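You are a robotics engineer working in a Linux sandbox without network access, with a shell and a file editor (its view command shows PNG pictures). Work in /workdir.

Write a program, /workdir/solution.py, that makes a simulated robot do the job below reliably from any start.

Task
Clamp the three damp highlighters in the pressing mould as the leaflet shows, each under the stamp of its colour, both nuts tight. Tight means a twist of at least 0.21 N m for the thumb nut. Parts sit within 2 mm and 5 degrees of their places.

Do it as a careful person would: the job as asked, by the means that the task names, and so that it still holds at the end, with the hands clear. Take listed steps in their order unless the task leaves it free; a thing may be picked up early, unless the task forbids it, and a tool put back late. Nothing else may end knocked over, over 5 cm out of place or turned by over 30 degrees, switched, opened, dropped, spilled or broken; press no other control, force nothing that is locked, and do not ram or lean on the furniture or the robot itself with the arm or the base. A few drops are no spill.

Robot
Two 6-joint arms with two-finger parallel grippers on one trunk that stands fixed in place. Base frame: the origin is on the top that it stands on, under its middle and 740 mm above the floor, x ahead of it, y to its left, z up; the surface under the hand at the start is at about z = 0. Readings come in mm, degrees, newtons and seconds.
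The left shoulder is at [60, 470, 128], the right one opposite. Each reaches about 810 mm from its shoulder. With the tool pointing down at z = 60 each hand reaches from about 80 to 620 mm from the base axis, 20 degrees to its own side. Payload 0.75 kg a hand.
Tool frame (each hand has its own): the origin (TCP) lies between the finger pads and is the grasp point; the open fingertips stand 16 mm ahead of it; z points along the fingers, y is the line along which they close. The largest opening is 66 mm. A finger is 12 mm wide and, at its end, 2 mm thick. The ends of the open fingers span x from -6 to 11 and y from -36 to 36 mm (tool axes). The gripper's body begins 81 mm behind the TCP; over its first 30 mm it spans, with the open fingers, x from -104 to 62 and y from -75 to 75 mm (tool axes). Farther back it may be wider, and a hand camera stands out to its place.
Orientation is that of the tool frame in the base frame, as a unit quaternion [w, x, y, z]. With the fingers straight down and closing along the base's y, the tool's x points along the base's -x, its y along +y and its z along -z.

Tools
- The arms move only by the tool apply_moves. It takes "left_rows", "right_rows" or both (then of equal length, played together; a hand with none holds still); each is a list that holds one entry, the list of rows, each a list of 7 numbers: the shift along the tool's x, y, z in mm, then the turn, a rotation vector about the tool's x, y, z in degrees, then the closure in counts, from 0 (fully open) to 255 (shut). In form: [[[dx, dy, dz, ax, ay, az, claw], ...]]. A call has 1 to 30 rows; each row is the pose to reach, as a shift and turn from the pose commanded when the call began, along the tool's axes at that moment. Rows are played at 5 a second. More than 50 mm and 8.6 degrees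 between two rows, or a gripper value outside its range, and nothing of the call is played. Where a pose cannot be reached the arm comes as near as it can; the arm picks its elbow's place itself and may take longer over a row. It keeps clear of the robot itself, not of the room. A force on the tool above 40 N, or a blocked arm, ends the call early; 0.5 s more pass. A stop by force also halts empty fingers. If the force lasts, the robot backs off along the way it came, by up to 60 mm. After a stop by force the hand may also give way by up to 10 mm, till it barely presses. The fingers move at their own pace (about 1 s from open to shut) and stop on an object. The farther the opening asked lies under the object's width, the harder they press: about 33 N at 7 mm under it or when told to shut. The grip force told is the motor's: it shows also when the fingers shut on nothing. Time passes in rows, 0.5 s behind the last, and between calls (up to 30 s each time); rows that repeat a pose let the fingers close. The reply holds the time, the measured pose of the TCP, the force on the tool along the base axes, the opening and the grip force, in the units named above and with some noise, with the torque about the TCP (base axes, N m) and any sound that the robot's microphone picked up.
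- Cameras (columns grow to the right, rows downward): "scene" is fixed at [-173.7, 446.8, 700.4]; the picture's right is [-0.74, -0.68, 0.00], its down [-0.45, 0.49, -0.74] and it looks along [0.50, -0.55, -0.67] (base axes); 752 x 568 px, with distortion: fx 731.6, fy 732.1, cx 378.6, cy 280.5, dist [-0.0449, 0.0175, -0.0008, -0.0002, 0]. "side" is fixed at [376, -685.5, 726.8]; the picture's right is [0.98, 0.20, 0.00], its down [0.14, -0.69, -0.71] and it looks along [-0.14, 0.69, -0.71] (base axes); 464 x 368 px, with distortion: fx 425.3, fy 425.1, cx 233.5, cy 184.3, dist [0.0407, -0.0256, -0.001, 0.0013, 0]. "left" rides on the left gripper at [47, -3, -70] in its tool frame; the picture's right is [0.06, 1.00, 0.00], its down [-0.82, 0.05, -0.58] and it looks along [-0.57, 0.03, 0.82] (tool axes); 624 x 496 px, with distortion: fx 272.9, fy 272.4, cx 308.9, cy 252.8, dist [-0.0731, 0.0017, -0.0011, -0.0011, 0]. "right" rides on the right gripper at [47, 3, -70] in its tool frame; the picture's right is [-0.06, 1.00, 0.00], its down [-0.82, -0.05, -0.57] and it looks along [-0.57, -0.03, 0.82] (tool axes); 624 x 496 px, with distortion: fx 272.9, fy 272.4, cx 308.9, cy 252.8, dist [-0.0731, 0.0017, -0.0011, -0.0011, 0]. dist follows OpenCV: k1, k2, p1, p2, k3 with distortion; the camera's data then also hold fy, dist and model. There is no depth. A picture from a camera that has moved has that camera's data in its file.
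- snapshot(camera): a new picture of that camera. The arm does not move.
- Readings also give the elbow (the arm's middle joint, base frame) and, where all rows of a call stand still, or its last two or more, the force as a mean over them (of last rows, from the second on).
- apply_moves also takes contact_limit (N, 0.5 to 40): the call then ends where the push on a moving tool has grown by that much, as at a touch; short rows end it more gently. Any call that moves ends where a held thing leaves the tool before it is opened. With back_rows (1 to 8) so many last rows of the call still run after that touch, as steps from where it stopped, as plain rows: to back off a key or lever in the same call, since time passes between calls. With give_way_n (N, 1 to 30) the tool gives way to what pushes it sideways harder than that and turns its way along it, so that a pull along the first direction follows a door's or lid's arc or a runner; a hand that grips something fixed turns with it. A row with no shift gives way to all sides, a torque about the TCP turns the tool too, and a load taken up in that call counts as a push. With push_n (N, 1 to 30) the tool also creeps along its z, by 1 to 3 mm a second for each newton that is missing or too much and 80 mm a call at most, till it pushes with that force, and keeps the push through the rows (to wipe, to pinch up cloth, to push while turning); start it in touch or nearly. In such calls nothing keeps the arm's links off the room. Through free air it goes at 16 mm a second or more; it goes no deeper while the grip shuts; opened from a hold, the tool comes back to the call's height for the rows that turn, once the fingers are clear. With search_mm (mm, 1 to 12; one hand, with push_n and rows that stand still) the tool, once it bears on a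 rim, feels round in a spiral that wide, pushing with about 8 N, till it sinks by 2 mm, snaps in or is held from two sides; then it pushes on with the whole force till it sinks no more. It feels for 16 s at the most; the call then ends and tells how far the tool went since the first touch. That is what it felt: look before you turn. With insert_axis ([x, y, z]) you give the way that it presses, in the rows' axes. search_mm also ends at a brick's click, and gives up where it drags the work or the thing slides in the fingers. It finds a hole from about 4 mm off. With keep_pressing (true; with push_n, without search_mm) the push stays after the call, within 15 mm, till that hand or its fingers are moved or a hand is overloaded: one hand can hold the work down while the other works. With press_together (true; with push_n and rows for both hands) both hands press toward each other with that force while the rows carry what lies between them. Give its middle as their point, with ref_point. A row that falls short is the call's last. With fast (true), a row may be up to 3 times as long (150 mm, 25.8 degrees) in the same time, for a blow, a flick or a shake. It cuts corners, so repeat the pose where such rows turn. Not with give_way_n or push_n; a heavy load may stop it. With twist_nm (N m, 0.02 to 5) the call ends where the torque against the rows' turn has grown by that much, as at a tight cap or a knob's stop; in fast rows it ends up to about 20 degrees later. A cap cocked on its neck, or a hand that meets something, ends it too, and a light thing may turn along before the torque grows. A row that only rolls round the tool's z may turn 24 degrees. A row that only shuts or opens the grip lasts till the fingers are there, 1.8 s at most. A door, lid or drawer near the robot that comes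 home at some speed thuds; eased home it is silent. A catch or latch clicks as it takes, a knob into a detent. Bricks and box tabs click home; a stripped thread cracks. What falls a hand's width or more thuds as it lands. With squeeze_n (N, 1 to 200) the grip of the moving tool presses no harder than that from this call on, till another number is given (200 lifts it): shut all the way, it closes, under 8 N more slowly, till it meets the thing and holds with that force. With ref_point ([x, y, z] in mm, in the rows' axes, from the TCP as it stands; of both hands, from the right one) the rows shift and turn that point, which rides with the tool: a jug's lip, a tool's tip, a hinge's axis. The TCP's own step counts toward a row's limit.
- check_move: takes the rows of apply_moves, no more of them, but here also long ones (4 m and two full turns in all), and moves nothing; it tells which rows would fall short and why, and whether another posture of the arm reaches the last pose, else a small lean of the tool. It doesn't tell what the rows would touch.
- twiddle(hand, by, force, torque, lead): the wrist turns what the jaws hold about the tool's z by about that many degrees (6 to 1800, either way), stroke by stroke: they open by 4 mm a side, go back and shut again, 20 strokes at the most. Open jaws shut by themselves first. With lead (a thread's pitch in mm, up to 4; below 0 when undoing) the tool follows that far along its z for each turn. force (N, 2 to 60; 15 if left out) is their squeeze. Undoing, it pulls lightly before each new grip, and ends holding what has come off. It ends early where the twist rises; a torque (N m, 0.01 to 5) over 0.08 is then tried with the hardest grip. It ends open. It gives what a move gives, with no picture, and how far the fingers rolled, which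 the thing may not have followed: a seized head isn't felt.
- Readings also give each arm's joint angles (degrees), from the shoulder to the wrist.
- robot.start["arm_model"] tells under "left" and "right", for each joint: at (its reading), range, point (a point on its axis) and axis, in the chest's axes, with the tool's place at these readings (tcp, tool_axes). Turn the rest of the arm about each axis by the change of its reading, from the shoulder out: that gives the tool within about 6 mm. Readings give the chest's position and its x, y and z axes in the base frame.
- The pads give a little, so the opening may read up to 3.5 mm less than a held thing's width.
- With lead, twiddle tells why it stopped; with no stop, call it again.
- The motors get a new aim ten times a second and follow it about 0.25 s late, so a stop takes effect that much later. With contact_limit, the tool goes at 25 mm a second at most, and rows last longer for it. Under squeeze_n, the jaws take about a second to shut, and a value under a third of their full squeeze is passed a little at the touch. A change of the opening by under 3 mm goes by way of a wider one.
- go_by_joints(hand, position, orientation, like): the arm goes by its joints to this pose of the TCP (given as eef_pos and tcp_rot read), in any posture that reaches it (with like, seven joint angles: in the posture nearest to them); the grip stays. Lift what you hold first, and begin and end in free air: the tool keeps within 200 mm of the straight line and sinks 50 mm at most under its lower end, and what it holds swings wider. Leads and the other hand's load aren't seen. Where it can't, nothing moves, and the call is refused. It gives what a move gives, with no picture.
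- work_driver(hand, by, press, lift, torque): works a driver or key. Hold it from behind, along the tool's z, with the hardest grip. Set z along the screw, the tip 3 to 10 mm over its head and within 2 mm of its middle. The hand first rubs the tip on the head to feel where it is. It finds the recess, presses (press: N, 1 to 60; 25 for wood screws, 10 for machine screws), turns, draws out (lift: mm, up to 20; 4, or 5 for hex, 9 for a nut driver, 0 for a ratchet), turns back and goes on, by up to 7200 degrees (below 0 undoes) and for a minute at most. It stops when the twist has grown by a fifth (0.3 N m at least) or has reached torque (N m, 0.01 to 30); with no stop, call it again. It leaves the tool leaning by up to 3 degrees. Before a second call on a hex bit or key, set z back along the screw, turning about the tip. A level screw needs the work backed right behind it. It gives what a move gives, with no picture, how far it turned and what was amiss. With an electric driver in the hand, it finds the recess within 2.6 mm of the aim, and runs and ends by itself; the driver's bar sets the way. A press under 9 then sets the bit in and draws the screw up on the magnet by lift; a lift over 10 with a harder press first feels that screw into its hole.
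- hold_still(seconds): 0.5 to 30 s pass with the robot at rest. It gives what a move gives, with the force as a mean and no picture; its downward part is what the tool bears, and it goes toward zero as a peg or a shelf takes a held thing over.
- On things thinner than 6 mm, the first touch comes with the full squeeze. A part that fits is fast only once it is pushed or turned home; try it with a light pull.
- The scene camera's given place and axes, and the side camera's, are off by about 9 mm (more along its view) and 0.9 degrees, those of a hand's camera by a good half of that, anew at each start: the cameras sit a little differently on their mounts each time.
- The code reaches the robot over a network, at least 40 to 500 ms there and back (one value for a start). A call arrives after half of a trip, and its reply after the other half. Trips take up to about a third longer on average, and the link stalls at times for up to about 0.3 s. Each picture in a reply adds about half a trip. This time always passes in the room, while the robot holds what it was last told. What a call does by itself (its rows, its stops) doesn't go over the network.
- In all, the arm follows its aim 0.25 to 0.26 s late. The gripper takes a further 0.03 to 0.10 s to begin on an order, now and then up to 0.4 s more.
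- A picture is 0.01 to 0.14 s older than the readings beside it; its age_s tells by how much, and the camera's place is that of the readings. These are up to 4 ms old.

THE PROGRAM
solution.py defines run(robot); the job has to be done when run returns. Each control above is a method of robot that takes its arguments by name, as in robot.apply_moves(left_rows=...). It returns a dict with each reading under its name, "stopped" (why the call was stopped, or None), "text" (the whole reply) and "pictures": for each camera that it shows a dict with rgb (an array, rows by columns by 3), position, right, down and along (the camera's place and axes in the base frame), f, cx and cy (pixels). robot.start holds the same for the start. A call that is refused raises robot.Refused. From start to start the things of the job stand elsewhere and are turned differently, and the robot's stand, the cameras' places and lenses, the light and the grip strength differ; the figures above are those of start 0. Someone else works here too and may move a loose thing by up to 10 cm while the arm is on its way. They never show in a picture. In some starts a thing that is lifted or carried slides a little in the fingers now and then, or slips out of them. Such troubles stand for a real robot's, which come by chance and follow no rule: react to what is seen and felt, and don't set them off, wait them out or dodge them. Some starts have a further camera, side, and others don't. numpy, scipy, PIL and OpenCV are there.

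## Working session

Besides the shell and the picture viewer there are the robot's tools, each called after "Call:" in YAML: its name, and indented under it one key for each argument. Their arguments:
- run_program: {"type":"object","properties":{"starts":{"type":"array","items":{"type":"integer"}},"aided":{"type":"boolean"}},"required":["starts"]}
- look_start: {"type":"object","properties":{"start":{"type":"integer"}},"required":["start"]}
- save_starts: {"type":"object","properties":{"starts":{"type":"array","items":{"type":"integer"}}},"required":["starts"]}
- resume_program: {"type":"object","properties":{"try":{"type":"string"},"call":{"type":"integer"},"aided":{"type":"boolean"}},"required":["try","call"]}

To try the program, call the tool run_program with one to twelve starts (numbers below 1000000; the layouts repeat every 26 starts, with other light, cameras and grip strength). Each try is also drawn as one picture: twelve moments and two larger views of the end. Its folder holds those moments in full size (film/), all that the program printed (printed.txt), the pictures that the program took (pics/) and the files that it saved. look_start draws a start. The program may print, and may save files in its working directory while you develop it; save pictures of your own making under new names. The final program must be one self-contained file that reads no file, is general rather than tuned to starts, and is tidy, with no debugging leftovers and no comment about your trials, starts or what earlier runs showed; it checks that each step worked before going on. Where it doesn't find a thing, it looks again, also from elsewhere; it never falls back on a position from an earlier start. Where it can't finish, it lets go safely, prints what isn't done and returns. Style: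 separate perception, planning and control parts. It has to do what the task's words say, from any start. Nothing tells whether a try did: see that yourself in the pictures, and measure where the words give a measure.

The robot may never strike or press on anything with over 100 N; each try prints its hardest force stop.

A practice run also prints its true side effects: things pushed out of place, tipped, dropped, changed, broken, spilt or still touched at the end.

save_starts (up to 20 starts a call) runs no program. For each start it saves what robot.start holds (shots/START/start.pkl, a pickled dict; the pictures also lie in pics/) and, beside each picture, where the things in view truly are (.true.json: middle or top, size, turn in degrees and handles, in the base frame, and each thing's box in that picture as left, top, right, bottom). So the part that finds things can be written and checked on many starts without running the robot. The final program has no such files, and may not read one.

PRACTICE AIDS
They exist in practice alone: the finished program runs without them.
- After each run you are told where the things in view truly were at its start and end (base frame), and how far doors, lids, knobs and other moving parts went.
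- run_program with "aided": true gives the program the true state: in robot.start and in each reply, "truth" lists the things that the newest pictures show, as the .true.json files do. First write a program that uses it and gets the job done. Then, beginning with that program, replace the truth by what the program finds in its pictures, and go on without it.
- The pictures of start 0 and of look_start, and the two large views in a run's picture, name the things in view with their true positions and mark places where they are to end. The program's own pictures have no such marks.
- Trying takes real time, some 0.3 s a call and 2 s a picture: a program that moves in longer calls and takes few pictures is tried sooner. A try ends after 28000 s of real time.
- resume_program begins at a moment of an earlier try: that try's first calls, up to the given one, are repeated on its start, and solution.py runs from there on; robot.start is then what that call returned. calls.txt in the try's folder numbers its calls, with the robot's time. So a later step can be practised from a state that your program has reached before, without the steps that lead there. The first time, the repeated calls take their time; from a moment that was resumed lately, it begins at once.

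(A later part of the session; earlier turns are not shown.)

```bash
cd /workdir && cat src/f_control.py src/b_shapes.py
```

```text
# --------------------------------------------------------------------------------------
# Control
# --------------------------------------------------------------------------------------

FULL_OPENING = 66.0
FULL_SQUEEZE = 200


class Link:
    """The robot and its newest readings."""

    def __init__(self, robot):
        self.robot, self.reply = robot, robot.start

    def request(self, name, **arguments):
        try:
            return getattr(self.robot, name)(**arguments)
        except self.robot.Refused as refusal:
            raise Setback("the robot refused: " + str(refusal)) from refusal

    def call(self, name, **arguments):
        self.reply = self.request(name, **arguments)
        return self.reply


class Friction:
    """By how much a joint's command has to lead it; side is the way it goes, 0 for holding."""

    def __init__(self, kinematics):
        self.kinematics, self.extra_play = kinematics, np.zeros(6)

    def lead(self, joints, side):
        tool, points, _ = self.kinematics.chain(joints)
        outward = unit(points[4, :2] - points[1, :2])
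        upper, fore, hand = np.diff([*points[[1, 2, 4], :2], tool[:2, 3]], axis=0) @ outward / 300
        load = upper + 0.52 * fore + 0.45 * hand
        sag = np.array([0, -1.16 * load, -0.31 * fore - 0.23 * hand, 0, -1.2 * hand, 0])
        play = np.array([0.12, 0.63 + 0.45 * load, 0.38, 0.09, 0.17, 0.14])
        return sag + side * (play + self.extra_play)


class Arm:
    """Brings a hand to true poses, leading each joint by as much as its friction holds it back."""

    def __init__(self, link, eye, planner):
        self.link, self.eye, self.planner = link, eye, planner
        self.hand, self.kinematics = eye.hand, eye.kinematics
        self.friction = Friction(self.kinematics)
        self.claw, self.held, self.last_picture = 0.0, None, None
        self.guess_command()

    def guess_command(self):
        """At the start and after a stop the command is not known; the next free move tells it."""
        self.side, self.guessed = np.zeros(6), True
        self.command = self.joints() + 0.8 * self.friction.lead(self.joints(), self.side)

    def reading(self, name):
        return self.link.reply[self.hand + "_" + name]

    def opening(self):
        return self.reading("gripper_width")

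    def joints(self):
        reply = self.link.reply
        return self.kinematics.solve(read_pose(reply, self.hand),
                                     read_joints(reply, self.hand, self.kinematics))

    def tool_at(self, joints):
        """The true pose at these readings; the last picture corrects it nearby."""
        read = self.kinematics.forward(joints)
        tool, picture = self.eye.error.corrected(read, joints)[0], self.last_picture
        if picture is None:
            return tool
        apart = difference(read, picture.read) / (120, 120, 120, 40, 40, 40)
        return nudged(tool, difference(picture.slack.pose, np.eye(4)) * np.exp(-apart @ apart))

    def tool(self):
        return self.tool_at(self.joints())

    def joints_for(self, goal, joints):
        """The readings, near the given ones, at which the tool truly has this pose."""
        for _ in range(2):
            read = self.kinematics.forward(joints)
            joints = self.kinematics.solve(read @ inverse(self.tool_at(joints)) @ goal, joints)
        return joints

    def picture(self):
        shot = self.link.request("snapshot", camera=self.hand)["pictures"][self.hand]
        self.last_picture = Picture(self.eye, shot, self.link.reply)
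        return self.last_picture

    def play(self, rows, goal, **options):
        """Plays rows that end at the given joint command; returns whether all were played."""
        rows = [[*map(float, row), self.claw] for row in rows]
        reply = self.link.call("apply_moves", **{self.hand + "_rows": [rows]}, **options)
        if reply["stopped"] or "short" in reply["text"]:
            self.guess_command()
            return False
        self.command = goal
        return True

    def send(self, commands):
        """Plays joint commands as rows."""
        steps = []
        for goal in commands:
            start = steps[-1] if steps else self.command
            change = difference(self.kinematics.forward(goal), self.kinematics.forward(start))
            count = 1 + int(max(np.linalg.norm(change[:3]) / 45, np.linalg.norm(change[3:]) / 8.3))
            steps += list(np.linspace(start, goal, count + 1)[1:])
        for first in range(0, len(steps), 30):
            chunk, to_tool = steps[first:first + 30], inverse(self.kinematics.forward(self.command))
            moves = [to_tool @ self.kinematics.forward(step) for step in chunk]
            if not self.play([(*move[:3, 3], *rotation_vector(move[:3, :3])) for move in moves],
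                             chunk[-1]):
                return False
        return True

    def drive(self, targets, learning, resting=()):
        """Goes through joint readings, one a row. In free air it may learn how far they trail."""
        joints, commands, side, run = self.joints(), [], self.side, np.zeros(6)
        for target in targets:
            change, joints = target - joints, target
            run = np.where(change * run < 0, 0, run) + change
            side = np.where(np.abs(run) > (0.04, 0.09, 0.12, 0.04, 0.06, 0.06), np.sign(run), side)
            side[list(resting)] = 0
            commands.append(joints + self.friction.lead(joints, side))
        if not self.send(commands + commands[-1:]):
            return False
        self.side = side
        if learning and np.linalg.norm(self.reading("contact_force")) < 14:
            self.learn(joints - self.joints(), learning)
        return True

    def learn(self, shortfall, gain):
        """Corrects the belief about the command, and about the joints' play."""
        if self.guessed and self.side.all():
            self.command, self.guessed = self.command - shortfall, False
            return
        share, friction = gain * np.clip(shortfall, -0.6, 0.6), self.friction
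        self.command = self.command - share * np.where(self.side == 0, 2.0, 0.8)
        friction.extra_play = np.clip(friction.extra_play + 0.2 * share * self.side, -0.3, 0.3)

    def follow(self, goals, learning):
        """Goes through true poses, one a row."""
        targets = [self.joints()]
        for goal in goals:
            targets.append(self.joints_for(goal, targets[-1]))
        return self.drive(targets[1:], learning)

    def line(self, start, goal, pace):
        """Poses on the straight way to a goal, at up to pace mm a row."""
        roll = abs(self.planner.twist(self.hand, goal) - self.planner.twist(self.hand, start))
        tip = np.linalg.norm(goal[:3, 2] - start[:3, 2]) / RAD
        rows = max(distance(start, goal) / pace, roll / 7, tip / 4)
        shares = np.linspace(0, 1, int(1.15 * rows) + 2)[1:]
        eased = shares - np.sin(2 * np.pi * shares) / 16
        return self.planner.between(self.hand, start, goal, eased)

    def move(self, corners, pace=22.0, learning=0.2):
        goals, start = [], self.tool()
        for corner in corners:
            if np.linalg.norm(difference(corner, start)) > 1 or corner is corners[-1]:
                goals += self.line(start, corner, pace)
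                start = corner
        return self.follow(goals, learning)

    def glide(self, goal):
        """A short straight move, whichever way the tool points."""
        start = self.tool()
        change = difference(goal, start)
        shares = np.linspace(0, 1, int(np.linalg.norm(change) / 6) + 2)[1:]
        return self.follow([nudged(start, share * change) for share in shares], 0.2)

    def swing(self, goal):
        """Turns all joints evenly to a pose; the wrist ends bent down or, for a level tool, up."""
        joints = self.joints()
        target = self.joints_for(goal, np.r_[joints[:3], 0, -40 - 130 * goal[2, 2], 0])
        rows = int(np.abs(target - joints).max() / 5) + 1
        self.check_arrival(self.drive(np.linspace(joints, target, rows + 1)[1:], 0.2), goal)

    def check_arrival(self, played, goal):
        if not played or distance(self.tool(), goal) > 25:
            raise Setback(self.link.reply["stopped"] or "the " + self.hand + " hand fell short")

    def nudge(self, goal, point, sinking, learning=0.0):
        """Brings a point of the tool to a goal close by with the wrist, which has least friction.

        The shoulder joins in where the height is to change. The tool leans a little for it."""
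        joints, tool = self.joints(), self.tool()
        jacobian = self.kinematics.jacobian(joints)[1]
        rates = np.vstack([jacobian[:3] + np.cross(jacobian[3:].T * RAD, tool[:3, :3] @ point).T,
                           jacobian[5]])
        resting, wanted = ([0, 2], [0, 1, 2, 3]) if sinking else ([0, 1, 2], [0, 1, 3])
        rates[:, resting] = 0
        change = np.r_[transform(goal, point) - transform(tool, point), difference(goal, tool)[5]]
        target = joints + np.linalg.pinv(rates[wanted]) @ change[wanted]
        return self.drive(np.linspace(joints, target, 2 + int(abs(change[2]) / 2.5))[1:],
                          learning, resting)

    def miss(self, goal, point):
        """How far a point of the tool is beside and over its goal; a wrong heading counts too."""
        tool = self.tool()
        x, y, z = transform(tool, point) - transform(goal, point)
        return np.linalg.norm([x, y, difference(goal, tool)[5]]), z

    def settle(self, goal, point, tolerance, band, learning=0.15):
        """Every move ends a little off: aims anew till a point is near enough its goal."""
        for _ in range(10):
            beside, over = self.miss(goal, point)
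            if beside < tolerance and abs(over) < band:
                break
            self.nudge(goal, point, abs(over) > 0.8 * band, learning)
        return self.miss(goal, point)

    def travel(self, goal):
        """Goes to a pose by a clear way."""
        route = self.planner.route(self.hand, self.tool(), goal, self.opening(), self.held)
        self.check_arrival(self.move(route[1:], 20.0 if self.held else 32.0), goal)

    def relax(self):
        """Stops pushing on anything and stays where it is."""
        joints, self.side = self.joints(), np.zeros(6)
        return self.send([joints + self.friction.lead(joints, self.side)])

    def wrist_roll(self):
        """How far the hand is rolled about its own z from the middle of its range."""
        return self.kinematics.roll_sense * self.joints()[5]

    def roll(self, angle, pace):
        """Turns the hand about its own z, at up to pace degrees a row."""
        angles = np.linspace(0, angle, int(abs(angle) / pace) + 2)[1:]
        return self.play([(0, 0, 0, 0, 0, turn) for turn in angles],
                         self.command + np.eye(6)[5] * self.kinematics.roll_sense * angle)

    def set_opening(self, opening, squeeze=FULL_SQUEEZE):
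        self.claw = float(np.clip(255 * (1 - opening / FULL_OPENING), 0, 255))
        return self.play([np.zeros(6)], self.command, squeeze_n=squeeze)


# --------------------------------------------------------------------------------------
# What the things look like
# --------------------------------------------------------------------------------------


def ramp(values, zero, one):
    return np.clip((values - zero) / (one - zero), 0, 1)


def brightest(colours):
    return np.maximum(np.maximum(colours[..., 0], colours[..., 1]), colours[..., 2])


def hue(colours):
    """Red over green and green over blue, as logarithms; the grey board has (0, 0)."""
    logs = np.log(colours + 0.04)
    return logs[..., 0] - logs[..., 1], logs[..., 1] - logs[..., 2]


def tint(angle, tolerance, faint, full):
    """A colour by its direction from grey; glare may wash it out down to faint."""
    def likeness(colours):
        red, yellow = hue(colours)
        return (ramp(np.abs(np.arctan2(yellow, red) / RAD - angle), tolerance + 5, tolerance - 3)
                * ramp(np.hypot(red, yellow), faint, full) * ramp(brightest(colours), 0.25, 0.45))
    return likeness


def greyness(colours):
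    return ramp(np.hypot(*hue(colours)), 0.22, 0.12)


def whiteness(colours):
    return greyness(colours) * ramp(colours[..., 2], 1.25, 1.7)


def paleness(colours):
    return greyness(colours) * ramp(colours[..., 0], 1.1, 1.4)


def darkness(colours):
    return ramp(brightest(colours), 0.9, 0.5)


def gloom(colours):
    return ramp(np.log(brightest(colours) + 0.02), -0.3, -1.8)


def blueness(colours):
    return ramp(sum(hue(colours)), -0.18, -0.4) * ramp(colours[..., 2], 0.4, 0.7)


@dataclass(frozen=True, eq=False)
class Material:
    """likeness tells it from afar; contrast mixes r, g, b so that it is higher inside."""
    likeness: object
    contrast: tuple
    profile: str = "step"
    plain: bool = False   # it has no colour to tell it by, but stands out where it lies loose

    def tells(self, loose):
        """Whether its edges count when a fit is judged."""
        return self.likeness is not None or (self.plain and loose)


GREY = Material(greyness, (-1.5, 0, 1.5))
WHITE = Material(whiteness, (0, 0, 1))
TIN = Material(paleness, (0.2, 0, 1))
BLACK = Material(darkness, (-0.6, -0.6, -0.6))
HOLE = Material(gloom, (-1, -1, -1))
BLUE = Material(blueness, (-1.4, 0, 1.4))
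TINTS = {"gold": Material(tint(68, 9, 0.38, 0.52), (1, 0, -1)),
         "rose": Material(tint(-8, 16, 0.12, 0.26), (1.2, -1.2, 0)),
         "bronze": Material(tint(39, 12, 0.17, 0.32), (1.9, -2.1, 0.2))}
LIT = Material(None, (0.4, 0.4, 0.6))
METAL = Material(None, (0.4, 0.4, 0.4), "any step")
POLISHED = Material(None, (0.4, 0.4, 0.4), "any step", True)
GROOVE = Material(None, (0.4, 0.4, 0.4), "line")


@dataclass(frozen=True)
class Area:
    """A rectangle with rounded corners in a thing's own x, y."""
    half_x: float
    half_y: float
    corner: float = 0.0
    x: float = 0.0
    y: float = 0.0

    def distance(self, points):
        """Negative inside."""
        along = np.abs(points[..., 0] - self.x) - self.half_x + self.corner
        across = np.abs(points[..., 1] - self.y) - self.half_y + self.corner
        return (np.hypot(np.maximum(along, 0), np.maximum(across, 0))
                + np.minimum(np.maximum(along, across), 0) - self.corner)

    def outline(self, spacing):
        """Points round it and the outward directions there; corners are left out."""
        if self.corner == self.half_x == self.half_y:
            angles = np.linspace(0, 2 * np.pi, max(16, int(6.3 * self.corner / spacing)), False)
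            outward = np.c_[np.cos(angles), np.sin(angles)]
            return self.corner * outward + (self.x, self.y), outward
        points, outward = [], []
        half = np.array([self.half_x, self.half_y])
        for normal in np.array([(1, 0), (0, 1), (-1, 0), (0, -1)]):
            along = normal[::-1]
            length = abs(half @ along) - self.corner - 2
            for step in np.linspace(-length, length, max(3, int(2 * length / spacing))):
                points.append(half * normal + step * along + (self.x, self.y))
                outward.append(normal)
        return np.array(points), np.array(outward, float)


def disc(radius, x=0.0):
    return Area(radius, radius, radius, x)


@dataclass(frozen=True)
class Pierced:
    """An area with holes in it."""
    area: Area
    holes: tuple

    def distance(self, points):
        return np.max([self.area.distance(points)]
                      + [-hole.distance(points) for hole in self.holes], axis=0)


@dataclass
class Edge:
    """Points of an edge; side says on which side of the thing it shows (near, far, both)."""
    points: np.ndarray
    tangents: np.ndarray
    outward: np.ndarray
    material: Material
    side: str = "both"


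def rim(area, z, material, side="both", spacing=3.0, hole=False):
    points, outward = area.outline(spacing)
    outward = np.c_[outward, np.zeros(len(points))] * (-1 if hole else 1)
    return Edge(np.c_[points, np.full(len(points), z)], np.cross(UP, outward), outward,
                material, side)


def silhouette(area, low, high, material, spacing=3.0):
    return [rim(area, high, material, "far", spacing), rim(area, low, material, "near", spacing)]


def block_edges(area, low, high, material, spacing=3.0):
    """A block's outline finds it; its top's rim, lit better than its walls, tells its place."""
    return [rim(area, high, material, "far", spacing), rim(area, high, LIT, "near", spacing),
            rim(area, low, Material(material.likeness, None), "near", spacing)]


def straight(start, end, outward, count, material):
    start, end = np.array(start, float), np.array(end, float)
    return Edge(np.linspace(start, end, count), np.tile(unit(end - start), (count, 1)),
                np.tile(np.array(outward, float), (count, 1)), material)


@dataclass
class Patch:
    """The band between two distances from an area's outline, where a material is (or is not)."""
    area: Area
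    z: float
    material: Material
    weight: float = 1.0
    band: tuple = (-1e3, -1.5)


@dataclass
class Shape:
    """A kind of thing. Its frame lies in the middle of its underside, x along its length."""
    footprint: Area
    height: float
    edges: list
    patches: list
    solids: list         # each an area between two heights, the widest first
    yaws: tuple = (0,)   # the turns in which it is searched for

    def base_points(self, spacing):
        """Points round its underside."""
        outline = self.footprint.outline(spacing)[0]
        return np.c_[outline, np.zeros(len(outline))]


BOARD_TOP = 8.0
MOULD_TOP = 16.0
POCKET_FLOOR = 13.5
STUD_TOP = 76.0
STUDS = (-87.0, 87.0)
POCKETS = {"gold": -52.0, "rose": 0.0, "bronze": 52.0}
LEAFLET_LEAN = np.tan(27 * RAD)


def board_shape():
    area = Area(280, 140, 14)
    return Shape(area, BOARD_TOP, silhouette(area, 0, BOARD_TOP, GREY, 9.0),
                 [Patch(area, BOARD_TOP, GREY, 1, (-45, 0)), Patch(area, 0, GREY, -1, (0, 35))],
                 [], range(0, 180, 5))


def mould_shape():
    area = Area(105, 42)
    edges, patches = [rim(area, MOULD_TOP + 0.2, METAL, spacing=6.0)], []
    for colour, x in POCKETS.items():
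        label = Area(21, 5, 0, x, -35)
        edges += [rim(label, MOULD_TOP + 0.4, TINTS[colour]),
                  rim(disc(22.4, x), MOULD_TOP + 0.2, GROOVE, spacing=5.0, hole=True)]
        patches += [Patch(label, MOULD_TOP, TINTS[colour], 1 / 3, (-1e3, 0)),
                    Patch(label, MOULD_TOP, TINTS[colour], -1 / 3, (4, 10))]
    solids = [(area, 0, MOULD_TOP)] + [(disc(4, x), MOULD_TOP, STUD_TOP) for x in STUDS]
    return Shape(area, STUD_TOP, edges, patches, solids, range(0, 360, 5))


def pan_shape(material):
    """It shows its powder or, upturned, its tin bottom."""
    area, face = disc(22), disc(22 if material is TIN else 21.5)
    return Shape(area, 8, [rim(face, 8, material, spacing=2.0)],
                 [Patch(face, 8, material), Patch(face, 8, material, -1, (3, 9))],
                 [(area, 0, 8)])


def stamp_shape(colour):
    area, knob, material = disc(21), disc(10.65), TINTS[colour]
    edges = [rim(knob, 32, Material(material.likeness, (0.7, 0.7, 0.7), "any colour"), "far", 1.5),
             rim(knob, 10.3, material, "near", 1.5), rim(area, 9.6, POLISHED, spacing=4.0)]
    return Shape(area, 32, edges,
                 [Patch(knob, 32, material, 0.5), Patch(knob, 20, material, 0.5),
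                  Patch(knob, 20, material, -1, (7, 14))],
                 [(area, 0, 10), (knob, 10, 32)])


def plate_shape():
    """Its wells are chamfered: the top of the wall that faces the camera is their clear edge."""
    area, wells = Area(99, 28), [disc(22.5, x) for x in POCKETS.values()]
    edges = [rim(area, 12, WHITE, "far", 4.0), rim(area, 12, LIT, "near", 4.0)]
    for well in wells:
        edges += [rim(well, 11.2, Material(WHITE.likeness, None), "far", hole=True),
                  rim(well, 11.2, LIT, "near", hole=True)]
    patches = [Patch(area, 12, WHITE, 0.5, (-6, -1)), Patch(area, 12, WHITE, -0.4, (5, 14))]
    for well in wells:
        patches += [Patch(well, 12, WHITE, 0.5 / 3, (1, 5)),
                    Patch(well, 12, WHITE, -0.6 / 3, (-1e3, -6))]
    return Shape(area, 12, edges, patches, [(Pierced(area, tuple(wells)), 0, 12)], range(0, 180, 5))


def bar_shape():
    area = Area(99, 13)
    edges = block_edges(area, 0, 10, BLUE, 4.0)
    edges += [rim(disc(4.5, x), 10, BLUE, "far", hole=True) for x in STUDS]
    patches = [Patch(area, 10, BLUE), Patch(area, 5, BLUE, -0.7, (6, 14))]
    patches += [Patch(disc(8, x), 5, BLUE, -0.3, (-1e3, 0)) for x in (-112, 112)]
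    return Shape(area, 10, edges, patches, [(area, 0, 10)], range(0, 180, 5))


def nut_shape():
    area, hole = disc(14.35), disc(4.27)
    edges = [rim(area, 16.6, BLACK, "far", 2.0), rim(hole, 17, HOLE, spacing=0.8),
             rim(disc(14.1), 5.2, Material(None, BLACK.contrast), "near", 3.0)]
    return Shape(area, 17, edges,
                 [Patch(area, 17, BLACK, 0.4), Patch(area, 8, BLACK, 0.3),
                  Patch(area, 8, BLACK, -0.7, (7, 14)),
                  Patch(hole, 17, HOLE, 1, (-1e3, -1)), Patch(hole, 17, HOLE, -1, (2, 8))],
                 [(area, 0, 17)])


def leaflet_shape():
    """It leans back from its front edge, which is its x axis."""
    def at(x, z):
        return x, LEAFLET_LEAN * z, z

    edges = [straight(at(-200, 2), at(200, 2), (0, -1, 0), 50, WHITE)]
    edges += [straight(at(x, 8), at(x, 150), (x / 210, 0, 0), 20, WHITE) for x in (-210, 210)]
    patches = [Patch(Area(210, 8, 0, 0, -12), 0, WHITE, -0.5, (-1e3, 0))]
    for z in (12, 60):
        patches += [Patch(Area(210, 6, 0, 0, at(0, z)[1]), z, WHITE, 0.5, (-1e3, 0))]
        patches += [Patch(Area(15, 6, 0, x, at(0, z)[1]), z, WHITE, -0.12, (-1e3, 0))
                    for x in (-228, 228)]
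    solids = [(Area(210, 100 - at(0, z)[1] / 2, 0, 0, 100 + at(0, z)[1] / 2), z, z + 14)
              for z in range(0, 265, 14)]
    return Shape(Area(210, 5), 265, edges, patches, solids, range(-120, -59, 2))


def pedestal_shape():
    return Shape(disc(16), 7, [], [], [(disc(16), 0, 7)])


def post_shape():
    return Shape(disc(52), 700, [], [], [(disc(52), 0, 45), (disc(42), 45, 100),
                                         (disc(25), 100, 700)])


def foot_shape():
    return Shape(disc(112), 130, [], [], [(disc(112), 0, 30), (disc(70), 30, 130)])


FINGERTIP = np.array([4.0, 0.0, 17.3])
FINGER_HULL = np.array([(9.4, -0.3, 16), (-1, -0.3, 16), (25, 4, -40), (25, 27, -40),
                        (27, 45, -58), (-29, 6, -70), (-29, 60, -70)])


def finger_shape(side):
    """The outer, inner and end edge of a finger in the tool's axes, with its pad at y = 0."""
    lines = [((9.80, 0.60, 14), (15.83, 13.74, -16), (1, 0, 1), 24),
             ((-1.93, 0.01, 13), (-15.58, 3.46, -29), (0, -1, 0), 24),
             ((7.40, -0.19, 16), (1.05, -0.23, 16), (0, -1, 0), 8)]
    edges = [straight(*np.array(line[:3]) * (1, side, 1), line[3], BLACK) for line in lines]
    return Shape(Area(6, 1), 0, edges, [], [])
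```

```bash
cd /workdir && cat src/c_vision.py; cat dev/hooks.py dev/x_stress.py dev/x_mix.py dev/tr.sh dev/lg.py dev/sub.py
```

```text
# --------------------------------------------------------------------------------------
# Perception: pictures, edges and fitting
# --------------------------------------------------------------------------------------

FINE = 4.5   # pixels; from farther off edges are sought by colour class, not by contrast


class Frame:
    """A pose that is estimated, with how far off it may be."""

    def __init__(self, frame, spread=(1, 1, 1, 1, 1, 1)):
        self.pose, self.spread = frame, np.array(spread, float)

    def adjust(self, change):
        if self.pose is not None:
            self.pose = nudged(self.pose, change)


class Thing(Frame):
    """Its pose is in the base frame, or in the tool frame of its holder."""

    def __init__(self, name, shape, frame=None, holder=None):
        super().__init__(frame)
        self.name, self.holder, self.seated = name, holder, False
        self.shape = self.upright = shape

    def place(self, picture):
        return picture.tool() @ self.pose if self.holder else self.pose


class ArmError:
    """How the true tool pose differs from the one read: joint zeros, sag and the foot's place."""

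    def __init__(self, kinematics):
        self.kinematics = kinematics
        self.spread = np.array([2, 2.5, 2.5, 2.5, 2.5, 2.5, 0.5, 0.5, 1.5, 1.5, 1.5])
        self.values = np.zeros(11)

    def adjust(self, change):
        self.values = self.values + change

    def joint_map(self, joints):
        tool, points, _ = self.kinematics.chain(joints)
        levers = np.linalg.norm(tool[:2, 3] - points[1:3, :2], axis=1) / 400
        return np.c_[np.eye(6), np.eye(6)[:, 1:3] * (levers - 1)]

    def corrected(self, read, joints):
        """The true tool pose, and how it changes with this error's values."""
        mapping = self.joint_map(joints)
        true, jacobian = self.kinematics.jacobian(joints + mapping @ self.values[:8])
        tool = pose(self.values[8:]) @ true @ inverse(self.kinematics.forward(joints)) @ read
        return tool, np.c_[jacobian @ mapping, np.eye(6)[:, :3]]


class Eye:
    """A hand's camera with all that is estimated about it and about its arm."""

    def __init__(self, start, hand):
        shot = start["pictures"][hand]
        self.hand, self.kinematics = hand, Kinematics(start, hand)
        self.error = ArmError(self.kinematics)
        axes = np.array([shot["right"], shot["down"], shot["along"]], float).T
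        camera = pose(shot["position"], rotation(rotation_vector(axes)))
        self.mount = Frame(inverse(read_pose(start, hand)) @ camera, (5, 5, 5, 2, 2, 2))
        self.grey = self.commonest_grey(shot["rgb"])

    @staticmethod
    def commonest_grey(rgb):
        colours = rgb[:len(rgb) * 2 // 5:3, ::3].reshape(-1, 3).astype(float)
        plain = colours[(np.hypot(*hue(colours)) < 0.16) & (colours.max(1) > 20)]
        return np.median(plain if len(plain) else colours, axis=0)


def read_pose(reply, hand):
    return quaternion_pose(reply[hand + "_eef_pos"], reply[hand + "_tcp_rot"])


def read_joints(reply, hand, kinematics):
    return np.array(reply[hand + "_joint angles"], float)[kinematics.used]


class Picture:
    """A hand camera's picture with the readings that belong to it."""

    def __init__(self, eye, shot, reply):
        self.eye, self.rgb = eye, np.ascontiguousarray(shot["rgb"], np.uint8)
        self.focal = np.array([shot["f"], shot.get("fy", shot["f"])], float)
        self.centre = np.array([shot["cx"], shot["cy"]], float)
        self.distortion = np.array(shot.get("dist", np.zeros(5)), float)
        self.read = read_pose(reply, eye.hand)
        self.joints = read_joints(reply, eye.hand, eye.kinematics)
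        self.opening = reply[eye.hand + "_gripper_width"]
        self.slack = Frame(np.eye(4), (0.5, 0.5, 0.5, 0.12, 0.12, 0.12))
        self.fingers = [Thing("finger", finger_shape(side), pose((0, side * self.opening / 2, 0)),
                              eye.hand) for side in (-1, 1)]
        self.refresh()

    def refresh(self):
        """Takes over the newest estimates."""
        tool, self.arm_jacobian = self.eye.error.corrected(self.read, self.joints)
        self.true_tool = nudged(tool, difference(self.slack.pose, np.eye(4)))
        self.camera = self.true_tool @ self.eye.mount.pose

    def tool(self):
        return self.true_tool

    def project(self, points):
        """The pixels of points in the base frame, and which of them lie in the picture."""
        local = (points - self.camera[:3, 3]) @ self.camera[:3, :3]
        depth = np.maximum(local[..., 2], 1e-3)
        x, y = local[..., 0] / depth, local[..., 1] / depth
        square = np.minimum(x * x + y * y, 4.0)
        k1, k2, p1, p2, k3 = self.distortion
        gain = 1 + square * (k1 + square * (k2 + square * k3))
        pixels = np.stack([x * gain + 2 * p1 * x * y + p2 * (square + 2 * x * x),
                           y * gain + 2 * p2 * x * y + p1 * (square + 2 * y * y)], -1)
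        pixels = pixels * self.focal + self.centre
        limit = np.array(self.rgb.shape[1::-1]) - 4
        return pixels, (square < 3.2) & (pixels > 3).all(-1) & (pixels < limit).all(-1)

    def colours(self, pixels):
        """The colours at a 2D array of pixels, as multiples of the board's grey."""
        sampled = cv2.remap(self.rgb, np.float32(pixels), None, cv2.INTER_LINEAR,
                            borderMode=cv2.BORDER_REPLICATE)
        return sampled / np.float32(self.eye.grey)

    def behind_fingers(self, points, margin):
        """Which points lie within so many pixels of a finger's outline, or inside it."""
        def flat(local):
            return local[..., :2] / np.maximum(local[..., 2:], 1e-3) * self.focal

        seen, result = flat(transform(inverse(self.camera), points)), False
        for side in (-1, 1):
            corners = FINGER_HULL * (1, side, 1) + (0, side * self.opening / 2, 0)
            corners = flat(transform(inverse(self.eye.mount.pose), corners))
            hull = cv2.convexHull(np.float32(corners))[:, 0]
            normals = unit(np.roll(hull, -1, 0) - hull)[:, ::-1] * (1, -1)
            result = result | (seen @ normals.T < (hull * normals).sum(1) + margin).all(-1)
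        return result

    def hidden(self, points, thing, others):
        """Which points of a thing have a finger, another thing or itself in front of them."""
        result = self.behind_fingers(points, 3.0)
        for other in others + [thing]:
            margin = -1.2 if other is thing else 1.5
            to_local = inverse(other.place(self))
            eye, local = transform(to_local, self.camera[:3, 3]), transform(to_local, points)
            for area, low, high in other.shape.solids:
                below = np.flatnonzero((local[:, 2] < high - 1) & ~result)
                if len(below) and eye[2] > high:
                    start = np.maximum(local[below, 2:], low)
                    levels = start + (high - start) * np.linspace(0, 1, 2 + int(high - low) // 5)
                    share = (levels - local[below, 2:]) / (eye[2] - local[below, 2:])
                    passed = local[below, None] + share[..., None] * (eye - local[below, None])
                    result[below] = area.distance(passed).min(1) < margin
        return result


@dataclass
class Sighting:
    """A thing's edge points in one picture, and how far each lies from the edge that was seen."""
    picture: Picture
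    thing: Thing
    points: np.ndarray
    gradients: np.ndarray
    errors: np.ndarray
    telling: np.ndarray

    def jacobians(self):
        """How the errors change with each of the estimates."""
        def about(frame):
            return np.c_[self.gradients, np.cross(self.points - frame[:3, 3], self.gradients) * RAD]

        picture, tool = self.picture, self.picture.tool()
        tool_axes = np.kron(np.eye(2), tool[:3, :3])
        result = {picture.eye.mount: -about(picture.camera) @ tool_axes}
        if self.thing.holder:
            result[self.thing] = about(self.thing.place(picture)) @ tool_axes
        else:
            result[self.thing] = about(self.thing.pose)
            result[picture.slack] = -about(tool)
            result[picture.eye.error] = -about(tool) @ picture.arm_jacobian
        return result


def edge_offsets(picture, pixels, normals, material, reach):
    """How far along each normal the edge is seen; infinite where there is none."""
    coarse = reach > FINE
    step = max(0.4, reach / 25)
    offsets = step * np.arange(-int(reach / step) - 8, int(reach / step) + 9)
    line = pixels[:, None] + offsets[:, None] * normals[:, None]
    across = (normals[:, ::-1] * (0.8, -0.8))[:, None]
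    colours = picture.colours(np.concatenate([line - across, line, line + across]))
    colours = colours.reshape(3, len(pixels), -1, 3).mean(0)
    blur = max(0.9 / step, 2.0)

    def slope(values, order=1):
        return ndimage.gaussian_filter1d(values, blur, axis=1, order=order) / step ** order

    if coarse:
        strength = -slope(material.likeness(colours))
    elif material.profile == "any colour":
        strength = np.linalg.norm(slope(colours * material.contrast), axis=-1)
    elif material.profile == "line":
        strength = 2 * np.abs(slope(colours @ np.array(material.contrast), 2))
    else:
        strength = -slope(colours @ np.array(material.contrast))
        strength = np.abs(strength) if material.profile == "any step" else strength
    before, middle, after = strength[:, :-2], strength[:, 1:-1], strength[:, 2:]
    peaks = (middle > before) & (middle >= after) & (np.abs(offsets[1:-1]) <= reach)
    peaks &= middle > (0.13 / (blur * step) if coarse else 0.025)
    best = (peaks * middle * np.exp(-(offsets[1:-1] / reach) ** 2)).argmax(1)
    rows = np.arange(len(best)), best
    bend = np.minimum(before[rows] - 2 * middle[rows] + after[rows], -1e-9)
    found = offsets[best + 1] + step * (before[rows] - after[rows]) / (2 * bend)
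    return np.where(peaks[rows], found, np.inf)


def sight(picture, thing, others, reach):
    """Looks for a thing's edges within so many pixels of where its pose puts them."""
    place, eye = thing.place(picture), picture.camera[:3, 3]
    edges = [edge for edge in thing.shape.edges
             if (edge.material.likeness if reach > FINE else edge.material.contrast)]
    points = transform(place, np.vstack([edge.points for edge in edges]))
    tangents = np.vstack([edge.tangents for edge in edges]) @ place[:3, :3].T
    outward = np.vstack([edge.outward for edge in edges]) @ place[:3, :3].T
    owner = np.repeat(np.arange(len(edges)), [len(edge.points) for edge in edges])
    sides = np.array([edge.side for edge in edges])[owner]
    facing = (unit(eye - points) * outward).sum(1)
    pixels, shown = picture.project(points)
    shown &= np.where(sides == "far", facing < 0, np.where(sides == "near", facing > 0, True))
    if thing not in picture.fingers:
        shown[shown] = ~picture.hidden(points[shown], thing, others)
    points, tangents, outward, owner, pixels = (
        array[shown] for array in (points, tangents, outward, owner, pixels))
    sideways = unit(np.cross(tangents, points - eye))
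    sideways *= np.sign((sideways * outward).sum(1))[:, None]
    normals = unit(picture.project(points + 0.1 * tangents)[0] - pixels)[:, ::-1] * (1, -1)
    scale = ((picture.project(points + 0.1 * sideways)[0] - pixels) * normals).sum(1) / 0.1
    normals *= np.sign(scale)[:, None]
    offsets = np.full(len(points), np.inf)
    for material in {edge.material for edge in edges}:
        chosen = np.array([edge.material is material for edge in edges])[owner]
        if chosen.any():
            offsets[chosen] = edge_offsets(picture, pixels[chosen], normals[chosen],
                                           material, reach)
    telling = np.array([edge.material.tells(not thing.holder) for edge in edges])[owner]
    return Sighting(picture, thing, points, sideways * np.abs(scale)[:, None], -offsets, telling)


class Estimate:
    """A Gaussian belief about some unknowns, which sightings improve."""

    def __init__(self, unknowns):
        self.unknowns = list(unknowns)
        self.covariance = np.diag(np.concatenate([item.spread for item in unknowns]) ** 2)

    def columns(self, passing=()):
        unknowns = self.unknowns + list(passing)
        ends = np.cumsum([len(item.spread) for item in unknowns])
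        return {item: slice(end - len(item.spread), end) for item, end in zip(unknowns, ends)}

    def loosen(self, unknown, spread):
        span = self.columns()[unknown]
        self.covariance[span, span] += np.diag(np.square(spread))

    def fit(self, look, reaches, passing=()):
        """Fits to look(reach) at shrinking reaches; passing unknowns are forgotten afterwards.

        Returns by how many standard deviations the result departs from the belief before."""
        columns, kept = self.columns(passing), len(self.covariance)
        prior = np.linalg.inv(block_diag(self.covariance, *[np.diag(item.spread ** 2)
                                                            for item in passing]))
        total, information = np.zeros(len(prior)), prior
        for reach in reaches:
            rows, errors = [np.zeros((0, len(prior)))], [np.zeros(0)]
            for sighting in look(reach):
                seen = np.isfinite(sighting.errors)
                rows.append(np.zeros((seen.sum(), len(prior))))
                errors.append(sighting.errors[seen])
                for item, jacobian in sighting.jacobians().items():
                    if item in columns:
                        rows[-1][:, columns[item]] = jacobian[seen]
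            rows, errors, step = np.vstack(rows), np.concatenate(errors), np.zeros(len(prior))
            for scale in np.maximum(reach * np.array([0.8, 0.5, 0.3, 0.2, 0.15]), 0.45):
                weights = (1 + ((errors + rows @ step) / scale) ** 2 / 2) ** -2 / (1.5 * scale) ** 2
                information = prior + rows.T @ (rows * weights[:, None])
                step = -np.linalg.solve(information, prior @ total + rows.T @ (weights * errors))
            total += step
            for item, span in columns.items():
                item.adjust(step[span])
        self.covariance = np.linalg.inv(information)[:kept, :kept]
        return float(np.sqrt(total @ prior @ total))


def support(sightings):
    """The share of the telling edge points that lie on a seen edge, and their number."""
    errors = np.concatenate([sighting.errors[sighting.telling] for sighting in sightings])
    return float((np.abs(errors) < 1.2).sum() / max(len(errors), 1)), len(errors)


class Plan:
    """What some pictures show of a window on the table, drawn as seen from above."""

    def __init__(self, pictures, window, ground, cell):
        xs, ys = np.arange(window[0], window[1], cell), np.arange(window[2], window[3], cell)
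        self.grid = np.stack(np.meshgrid(xs, ys, indexing="ij"), -1)
        self.pictures, self.cell, self.floor = pictures, cell, ground(self.grid)
< truncated lines 311-330 >
... """Level poses of a shape with their scores, best first; taken cells are left out."""
        keys = sorted({(patch.material, patch.z) for patch in shape.patches}, key=lambda k: k[1])
        layers = {key: self.layer(*key) for key in keys}
        span = int((np.hypot(shape.footprint.half_x, shape.footprint.half_y) + 36) / self.cell)
        steps = np.arange(-span, span + 1) * self.cell
        offsets = np.stack(np.meshgrid(steps, steps, indexing="ij"), -1)
        best, best_yaw = np.full(self.floor.shape, -9.0), np.zeros(self.floor.shape)
        for yaw in shape.yaws:
            local, kernels = offsets @ rotation((0, 0, yaw))[:2, :2], dict.fromkeys(keys, 0.0)
            for patch in shape.patches:
                away = patch.area.distance(local)
                inside = (away > patch.band[0]) & (away <= patch.band[1])
                kernels[patch.material, patch.z] += inside * patch.weight / max(inside.sum(), 1)
            score = sum(cv2.filter2D(layers[key], -1, np.float32(kernels[key]),
                                     borderType=cv2.BORDER_CONSTANT) for key in keys)
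            best_yaw[score > best] = yaw
            best = np.maximum(best, score)
        best[taken] = -9
        while best.max() > 0.15:
            index = np.unravel_index(best.argmax(), best.shape)
            yield best[index], level_pose(*self.grid[index], self.floor[index], best_yaw[index])
            best[np.linalg.norm(self.grid - self.grid[index], axis=-1) < 20] = -9

# ---- development hooks (not part of the final program) ----
import pickle as _pk, time as _tm, traceback as _tb
np.set_printoptions(suppress=True,precision=1,linewidth=220)
cv2.setNumThreads(1)
_D={'truth':{},'job':None,'n':0,'out':[], 'save':True}
def say(*a):
    j=_D['job']; line=f"[{_D['n']} {j.link.reply['time_s'] if j else 0:.0f}s] "+' '.join(f'{x:.2f}' if isinstance(x,(float,np.floating)) else str(x) for x in a)
    _D['out'].append(line)
    if _D.get('echo'): print(line)
class _Spy:
    def __init__(s,robot): s.r=robot; s.start=robot.start; s.Refused=robot.Refused; s.log=[]
    def __getattr__(s,name):
        def f(**kw):
            _D['n']+=1
            j=_D['job']; now=j.link.reply.get('time_s',0) if j else 0; t0=_D.setdefault('t0',now)
            if now-t0>_D.get('tmax',1800) or len(s.log)>1600: raise RuntimeError('DEV GUARD')
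            try: r=getattr(s.r,name)(**kw)
            except s.r.Refused as e:
                s.log.append((name,kw,('refused',str(e)))); say('REFUSED',name,e); raise
            c={k:v for k,v in r.items() if k!='pictures'}
            c['pictures']={k:{**p,'rgb':cv2.imencode('.png',p['rgb'])[1]} for k,p in r.get('pictures',{}).items()} if _D['save'] else {}
            s.log.append((name,kw,c))
            if r.get('truth'): _D['truth']=r['truth']
            extra=(r['text'].split('time_s')[0]+' '.join(r['text'].split('chest axes')[-1].split('\n')[1:])).strip() if name!='snapshot' else ''
            if r.get('stopped') or (extra and extra not in _D.setdefault('seen',set())) or name not in('apply_moves','snapshot'):
                say('reply',name,r.get('stopped'),'|',extra[:400]); _D.setdefault('seen',set()).add(extra)
            return r
        return f
def _wrap(cls,name,after):
    if not hasattr(cls,name): return
    old=getattr(cls,name)
    def new(self,*a,**k):
        r=old(self,*a,**k); after(self,r,*a,**k); return r
    setattr(cls,name,new)
def _p(P): return 'None' if P is None else f"{P[:3,3]} yaw {yaw_of(P):.1f} tilt {P[:2,2]/RAD}"
def _true(t):
    nm=t.name.replace('first ','').replace('second ','')
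    L=[x for x in _D['truth'] if nm in x['name'] and 'centre' in x]
    if not L or t.pose is None: return ''
    P=_D['job'].hands[t.holder].tool()@t.pose if t.holder else t.pose
    c=transform(P,(0,0,t.shape.height/2)); x=min(L,key=lambda x:np.linalg.norm(np.array(x['centre'])-c))
    return f"| est-true {c-x['centre']} ttilt {x.get('tilt')} tz {x.get('foot_top_z')}"
def _shot(t,pic,tag):
    if _D.get('draw'): _D['draw'](t,pic,tag)
def _held(t): return pose(turn=DOWN)@t.pose
def _inm(t):
    s=_D['job'].scene
    return '' if t.pose is None else f"in mould {(inverse(s.mould.pose)@t.pose)[:3,3]}"
def _tm_rel(t):
    nm=t.name.replace('first ','').replace('second ','')
    M=[x for x in _D['truth'] if 'mould base' in x['name']]; L=[x for x in _D['truth'] if nm in x['name'] and 'centre' in x]
    if not M or not L: return ''
    x=min(L,key=lambda x:np.linalg.norm(np.array(x['centre'])-M[0]['centre'])); return f"| true rel {np.array(x['centre'])-M[0]['centre']} tilt {x.get('tilt')}"
_wrap(Scene,'find',lambda s,r,t,plan,*a,**k:say('find',t.name,a,_p(t.pose),_true(t)))
_wrap(Scene,'find_mould',lambda s,r,*a,**k:say('FIND MOULD',r,_p(s.mould.pose)))
_wrap(Scene,'relocate',lambda s,r,t,pics,*a,**k:say(' reloc',t.name,r,_p(t.pose),_true(t)))
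_wrap(Scene,'relocate_held',lambda s,r,t,pic,*a,**k:say(' held',t.name,r,_p(_held(t)),'w',pic.opening,_true(t)))
_wrap(Scene,'calibrate',lambda s,r,*a:say('calib',r,_p(s.mould.pose)))
_wrap(Planner,'next_move',lambda s,r,step,*a,**k:say('choose',step.part.name,r[0],'lean',round(tilt_of(r[1]@pose(turn=DOWN))),'spot',None if r[2] is None else r[2][:2,3]))
_wrap(Hand,'held_offsets',lambda s,r,step:say(' PROBE',step.part.name,'beside',r[0],'over entry',r[1]-step.entry,'F',s.reading('contact_force')))
_wrap(NutHand,'turn_nut',lambda s,r,nut,angle:(_D.setdefault('tw',[]).append(f"{r:.0f}:{s.twist():.2f}/{s.opening():.1f}"),abs(angle)>25 and say(' turn',_D['tw'].pop(),_inm(nut),'F',s.reading('contact_force'))))
_wrap(NutHand,'stroke',lambda s,r,nut,torque:say(' STROKE',nut.name,torque,'rolled',r[0],'peak',r[1],'grip',s.reading('grip_force'),'F',s.reading('contact_force'),' '.join(_D.pop('tw',[])[-14:])))
_wrap(Job,'is_seated',lambda s,r,step,*a,**k:say(' SEATED',step.part.name,r,None if step.part.pose is None else (np.round(step.offsets(inverse(s.scene.mould.pose)@step.part.pose),2).tolist(),_inm(step.part),round(tilt_of(step.part.pose),1)),_tm_rel(step.part)))
_wrap(Arm,'follow',lambda s,r,goals,*a,**k:_D.get('moves') and say('   move',s.hand,len(goals),goals[-1][:3,3],'err',difference(s.tool(),goals[-1]),'F',s.link.reply[s.hand+'_contact_force']))
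_wrap(Arm,'nudge',lambda s,r,goal,point,sinking,*a,**k:_D.get('moves') and say('   nudge',s.hand,sinking,'err',transform(s.tool(),point)-transform(goal,point),difference(s.tool(),goal)[3:],'F',s.link.reply[s.hand+'_contact_force']))
_wrap(Arm,'settle',lambda s,r,goal,point,tol,band,*a,**k:(r[0]>tol or abs(r[1])>band) and say('  UNSETTLED',np.array(r),tol,band))
_wrap(NutHand,'gauge_nut',lambda s,r,nut:say(' GAUGE',_inm(nut),_true(nut),[(x.get('yaw'),x['foot_top_z'][0]) for x in _D['truth'] if ('nut' in x['name'] or 'bar' in x['name'] or 'mould base' in x['name']) and 'centre' in x]))
_osb=Setback.__init__
def _nsb(self,*a): _osb(self,*a); say('SETBACK',*a)
Setback.__init__=_nsb
_ow=Job.work
def _nw(self):
    try: _ow(self)
    except Exception: say(_tb.format_exc()); raise
Job.work=_nw
_oi=Job.__init__
def _ni(self,robot): _oi(self,robot); _D['job']=self
Job.__init__=_ni
def _state(j):
    s=j.scene
    return dict(n=_D['n'],active=j.active.hand,start=_D['start'],seated=[t.name for t in s.parts if t.seated],things={t.name:t.pose for t in [s.board,s.mould,s.leaflet]+s.parts},ped=[p.pose for p in s.pedestals],cov=s.estimate.covariance,
        eyes={h:(e.error.values,e.mount.pose,e.grey) for h,e in s.eyes.items()},arms={h:(a.command,a.side,a.friction.extra_play,a.claw) for h,a in j.hands.items()})
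def _restore(j,d):
    s=j.scene
    for t in [s.board,s.mould,s.leaflet]+s.parts: t.pose=d['things'][t.name]; t.seated=t.name in d.get('seated',())
    s.pedestals=[Thing('pedestal',pedestal_shape(),p) for p in d['ped']]; s.estimate.covariance=d['cov']
    for h,e in s.eyes.items(): e.error.values,e.mount.pose,e.grey=d['eyes'][h]
    for h,a in j.hands.items():
        c,a.side,l,a.claw=d['arms'][h]
        if isinstance(l,dict): a.command,a.friction.extra_play,a.guessed=c-(l[1]+l[-1])/2,(l[1]-l[-1])/2,False
        else: a.command,a.friction.extra_play,a.guessed=c,l,False
    j.active=j.hands[d.get('active','right')]
_oin=Job.install
def _nin(self,step,*a,**k):
    _D.setdefault('ck',{}).setdefault(self.steps.index(step),_pk.loads(_pk.dumps(_state(self)))); say('=== STEP',self.steps.index(step),step.part.name,'cpu',_tm.process_time())
    return _oin(self,step,*a,**k)
Job.install=_nin
_ot=Job.tighten
def _nt(self,*a,**k):
    _D.setdefault('ck',{}).setdefault(10,_pk.loads(_pk.dumps(_state(self)))); say('=== STEP 10 tighten cpu',_tm.process_time())
    return _ot(self,*a,**k)
Job.tighten=_nt
def resumed(robot,path,k):
    d=_pk.load(open(path,'rb'))[k]; now=robot.start; robot.start=d['start']; _D['start']=d['start']; _D['n']=d['n']
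    j=Job(robot); _restore(j,d); j.link.reply=now if 'left_eef_pos' in now else j.link.call('hold_still',seconds=0.5); return j
_run=run
def run(robot):
    spy=_Spy(robot); t0=_tm.process_time(); _D['moves']=True
    _D['start']={**robot.start,'pictures':{h:p for h,p in robot.start['pictures'].items() if h in HANDS}}
    try: _run(spy)
    except Exception: say(_tb.format_exc()); print(_tb.format_exc()[-400:])
    finally:
        say('cpu',_tm.process_time()-t0)
        if _D['save']:
            open('trace.txt','w').write('\n'.join(_D['out'])+'\n'); _pk.dump((robot.start,spy.log),open('log.pkl','wb')); _pk.dump(_D.get('ck'),open('ck.pkl','wb'))

import os as _os
_rng=np.random.default_rng()
_S={'left':{}, 'arm':False}
_ocall=Link.call
def _ncall(self,name,**kw):
    if _S['arm'] and name=='apply_moves':
        _S['arm']=False
        key=[k for k in kw if k.endswith('_rows')][0]; rows=kw[key][0]
        k=int(len(rows)*_rng.uniform(0.2,0.8))
        kw[key]=[[r[:6]+[r[6] if i<k else _S['claw']] for i,r in enumerate(rows[:k+2])]]
        r=_ocall(self,name,**kw); r['stopped']=r['stopped'] or 'DEV DROP'; say('DROP at row',k,len(rows),_D['job'].active.tool()[:3,3]); _S['tell']=True
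        return r
    return _ocall(self,name,**kw)
Link.call=_ncall
_oins=Hand.insert
def _nins(self,step):
    n=step.part.name
    if _S['left'].get(n,0)>0: _S['left'][n]-=1; _S['arm']=True; _S['claw']=float(np.clip(255*(1-(step.handling.width+8)/66),0,255)); _S['name']=n
    return _oins(self,step)
Hand.insert=_nins
def _tell(s,r):
    if _S.get('tell'):
        _S['tell']=False; nm=_S['name'].replace('first ','').replace('second ','')
        L=[(x['centre'],x.get('tilt')) for x in _D['truth'] if nm in x['name'] and 'centre' in x]; say('LANDED',_S['name'],L); print('landed',_S['name'],_D['n'],L)
_wrap(Hand,'look',_tell)
def _stress(self,drops,last):
    self.survey()
    for i,step in enumerate(self.steps[:last]):
        _S['left'][step.part.name]=drops[i]
        try: self.install(step)
        except Failure as f: print('FAILED',f); say('FAILED',f)

import os as _os
_rng=np.random.default_rng()
_S={'left':{}, 'arm':False}
_ocall=Link.call
def _ncall(self,name,**kw):
    if _S['arm'] and name=='apply_moves':
        _S['arm']=False
        key=[k for k in kw if k.endswith('_rows')][0]; rows=kw[key][0]
        k=int(len(rows)*_rng.uniform(0.2,0.8))
        kw[key]=[[r[:6]+[r[6] if i<k else _S['claw']] for i,r in enumerate(rows[:k+2])]]
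        r=_ocall(self,name,**kw); r['stopped']=r['stopped'] or 'DEV DROP'; say('DROP at row',k,len(rows),_D['job'].active.tool()[:3,3]); _S['tell']=True
        return r
    return _ocall(self,name,**kw)
Link.call=_ncall
_oins=Hand.insert
def _nins(self,step):
    n=step.part.name
    if _S['left'].get(n,0)>0: _S['left'][n]-=1; _S['arm']=True; _S['claw']=float(np.clip(255*(1-(step.handling.width+8)/66),0,255)); _S['name']=n
    return _oins(self,step)
Hand.insert=_nins
def _tell(s,r):
    if _S.get('tell'):
        _S['tell']=False; nm=_S['name'].replace('first ','').replace('second ','')
        L=[(x['centre'],x.get('tilt')) for x in _D['truth'] if nm in x['name'] and 'centre' in x]; say('LANDED',_S['name'],L); print('landed',_S['name'],_D['n'],L)
_wrap(Hand,'look',_tell)
def _stress(self,drops,last):
    self.survey()
    for i,step in enumerate(self.steps[:last]):
        _S['left'][step.part.name]=drops[i]
        try: self.install(step)
        except Failure as f: print('FAILED',f); say('FAILED',f)
_D['tmax']=1100
def _mw(self):
    x=round(_D['start']['left_eef_pos'][0]),round(_D['start']['left_eef_pos'][1])
    try:
        if any(abs(x[0]-a)<2 and abs(x[1]-b)<2 for a,b in KEYS): _stress(self,[3,3,3,4],4)
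        else:
            NutHand.run_down=lambda s,nut,h:s.gauge_nut(nut)
            _stress(self,[0,0,0,1,0,0,0,3,3,3],10)
    except Exception: say(_tb.format_exc()); raise
Job.work=_mw
KEYS= [(301.1, 187.0), (340.1, 101.1), (288.9, 205.8), (294.5, 197.6), (353.9, 223.3)]
#!/bin/bash
# tr.sh run from to [grep-pattern] : compact trace
awk -v a=$2 -v b=$3 '{n=substr($1,2)+0} n>=a && n<=b' /workdir/runs/$1/trace.txt | grep -E "${4:-.}" | sed -E 's/ +/ /g; s/^\[([0-9]+) [0-9]+s\]/\1/; s/\[ /[/g; s/ \]/]/g; s/np.float64//g; s/est-true/e-t/; s/guide |clamp |first |second //' | cut -c1-${W:-150}
exec(open('/workdir/dev/lib.py').read())
_C={}
def load(run):
    if run not in _C:
        _C.clear(); st,log=pickle.load(open(f'/workdir/runs/{run}/log.pkl','rb')); _C[run]=st,log,pickle.load(open(f'/workdir/runs/{run}/ck.pkl','rb'))
    return _C[run]
def rgb_of(run,n):
    r=load(run)[1][n-1][2]; h,p=list(r['pictures'].items())[0]; return cv2.imdecode(p['rgb'],1)
def scene_at(run,n):
    st,log,ck=load(run); d=max([c for c in ck.values() if c['n']<=n] or [ck[0]],key=lambda c:c['n']); s=Scene(st)
    for t in [s.board,s.mould,s.leaflet]+s.parts: t.pose=None if d['things'][t.name] is None else d['things'][t.name].copy()
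    s.estimate.covariance=d['cov'].copy()
    for h,e in s.eyes.items(): e.error.values,e.mount.pose,e.grey=[x.copy() for x in d['eyes'][h]]
    return s
def pic_at(run,n,s=None,reg=True):
    st,log,ck=load(run); s=s or scene_at(run,n); name,kw,r=log[n-1]; assert name=='snapshot',name
    h=kw['camera']; p=dict(r['pictures'][h]); p['rgb']=cv2.imdecode(p['rgb'],1)
    prev=next(l[2] for l in log[n-2::-1] if l[0]!='snapshot' and isinstance(l[2],dict))
    pic=Picture(s.eyes[h],p,prev)
    if reg: s.register(pic); pic.refresh()
    return s,pic,r.get('truth')
def crop(im,c,r,sc):
    x,y=int(c[0]),int(c[1]); im=cv2.copyMakeBorder(im,r,r,r,r,cv2.BORDER_CONSTANT); return cv2.resize(im[y:y+2*r,x:x+2*r],None,fx=sc,fy=sc,interpolation=cv2.INTER_CUBIC)
def label(im,t):
    im=np.ascontiguousarray(im); cv2.putText(im,str(t),(4,14),0,0.5,(255,255,0),1,cv2.LINE_AA); return im
def sub(path, *pairs):
    path='/workdir/'+path; s=open(path).read()
    for a,b in pairs:
        assert s.count(a)==1,(path,a,s.count(a))
        s=s.replace(a,b)
    open(path,'w').write(s)
def span(path,a,b,new):
    path='/workdir/'+path; s=open(path).read(); assert s.count(a)==1,(a,s.count(a)); i=s.index(a); j=s.index(b,i+1) if b else len(s)
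    open(path,'w').write(s[:i]+new+s[j:])
```

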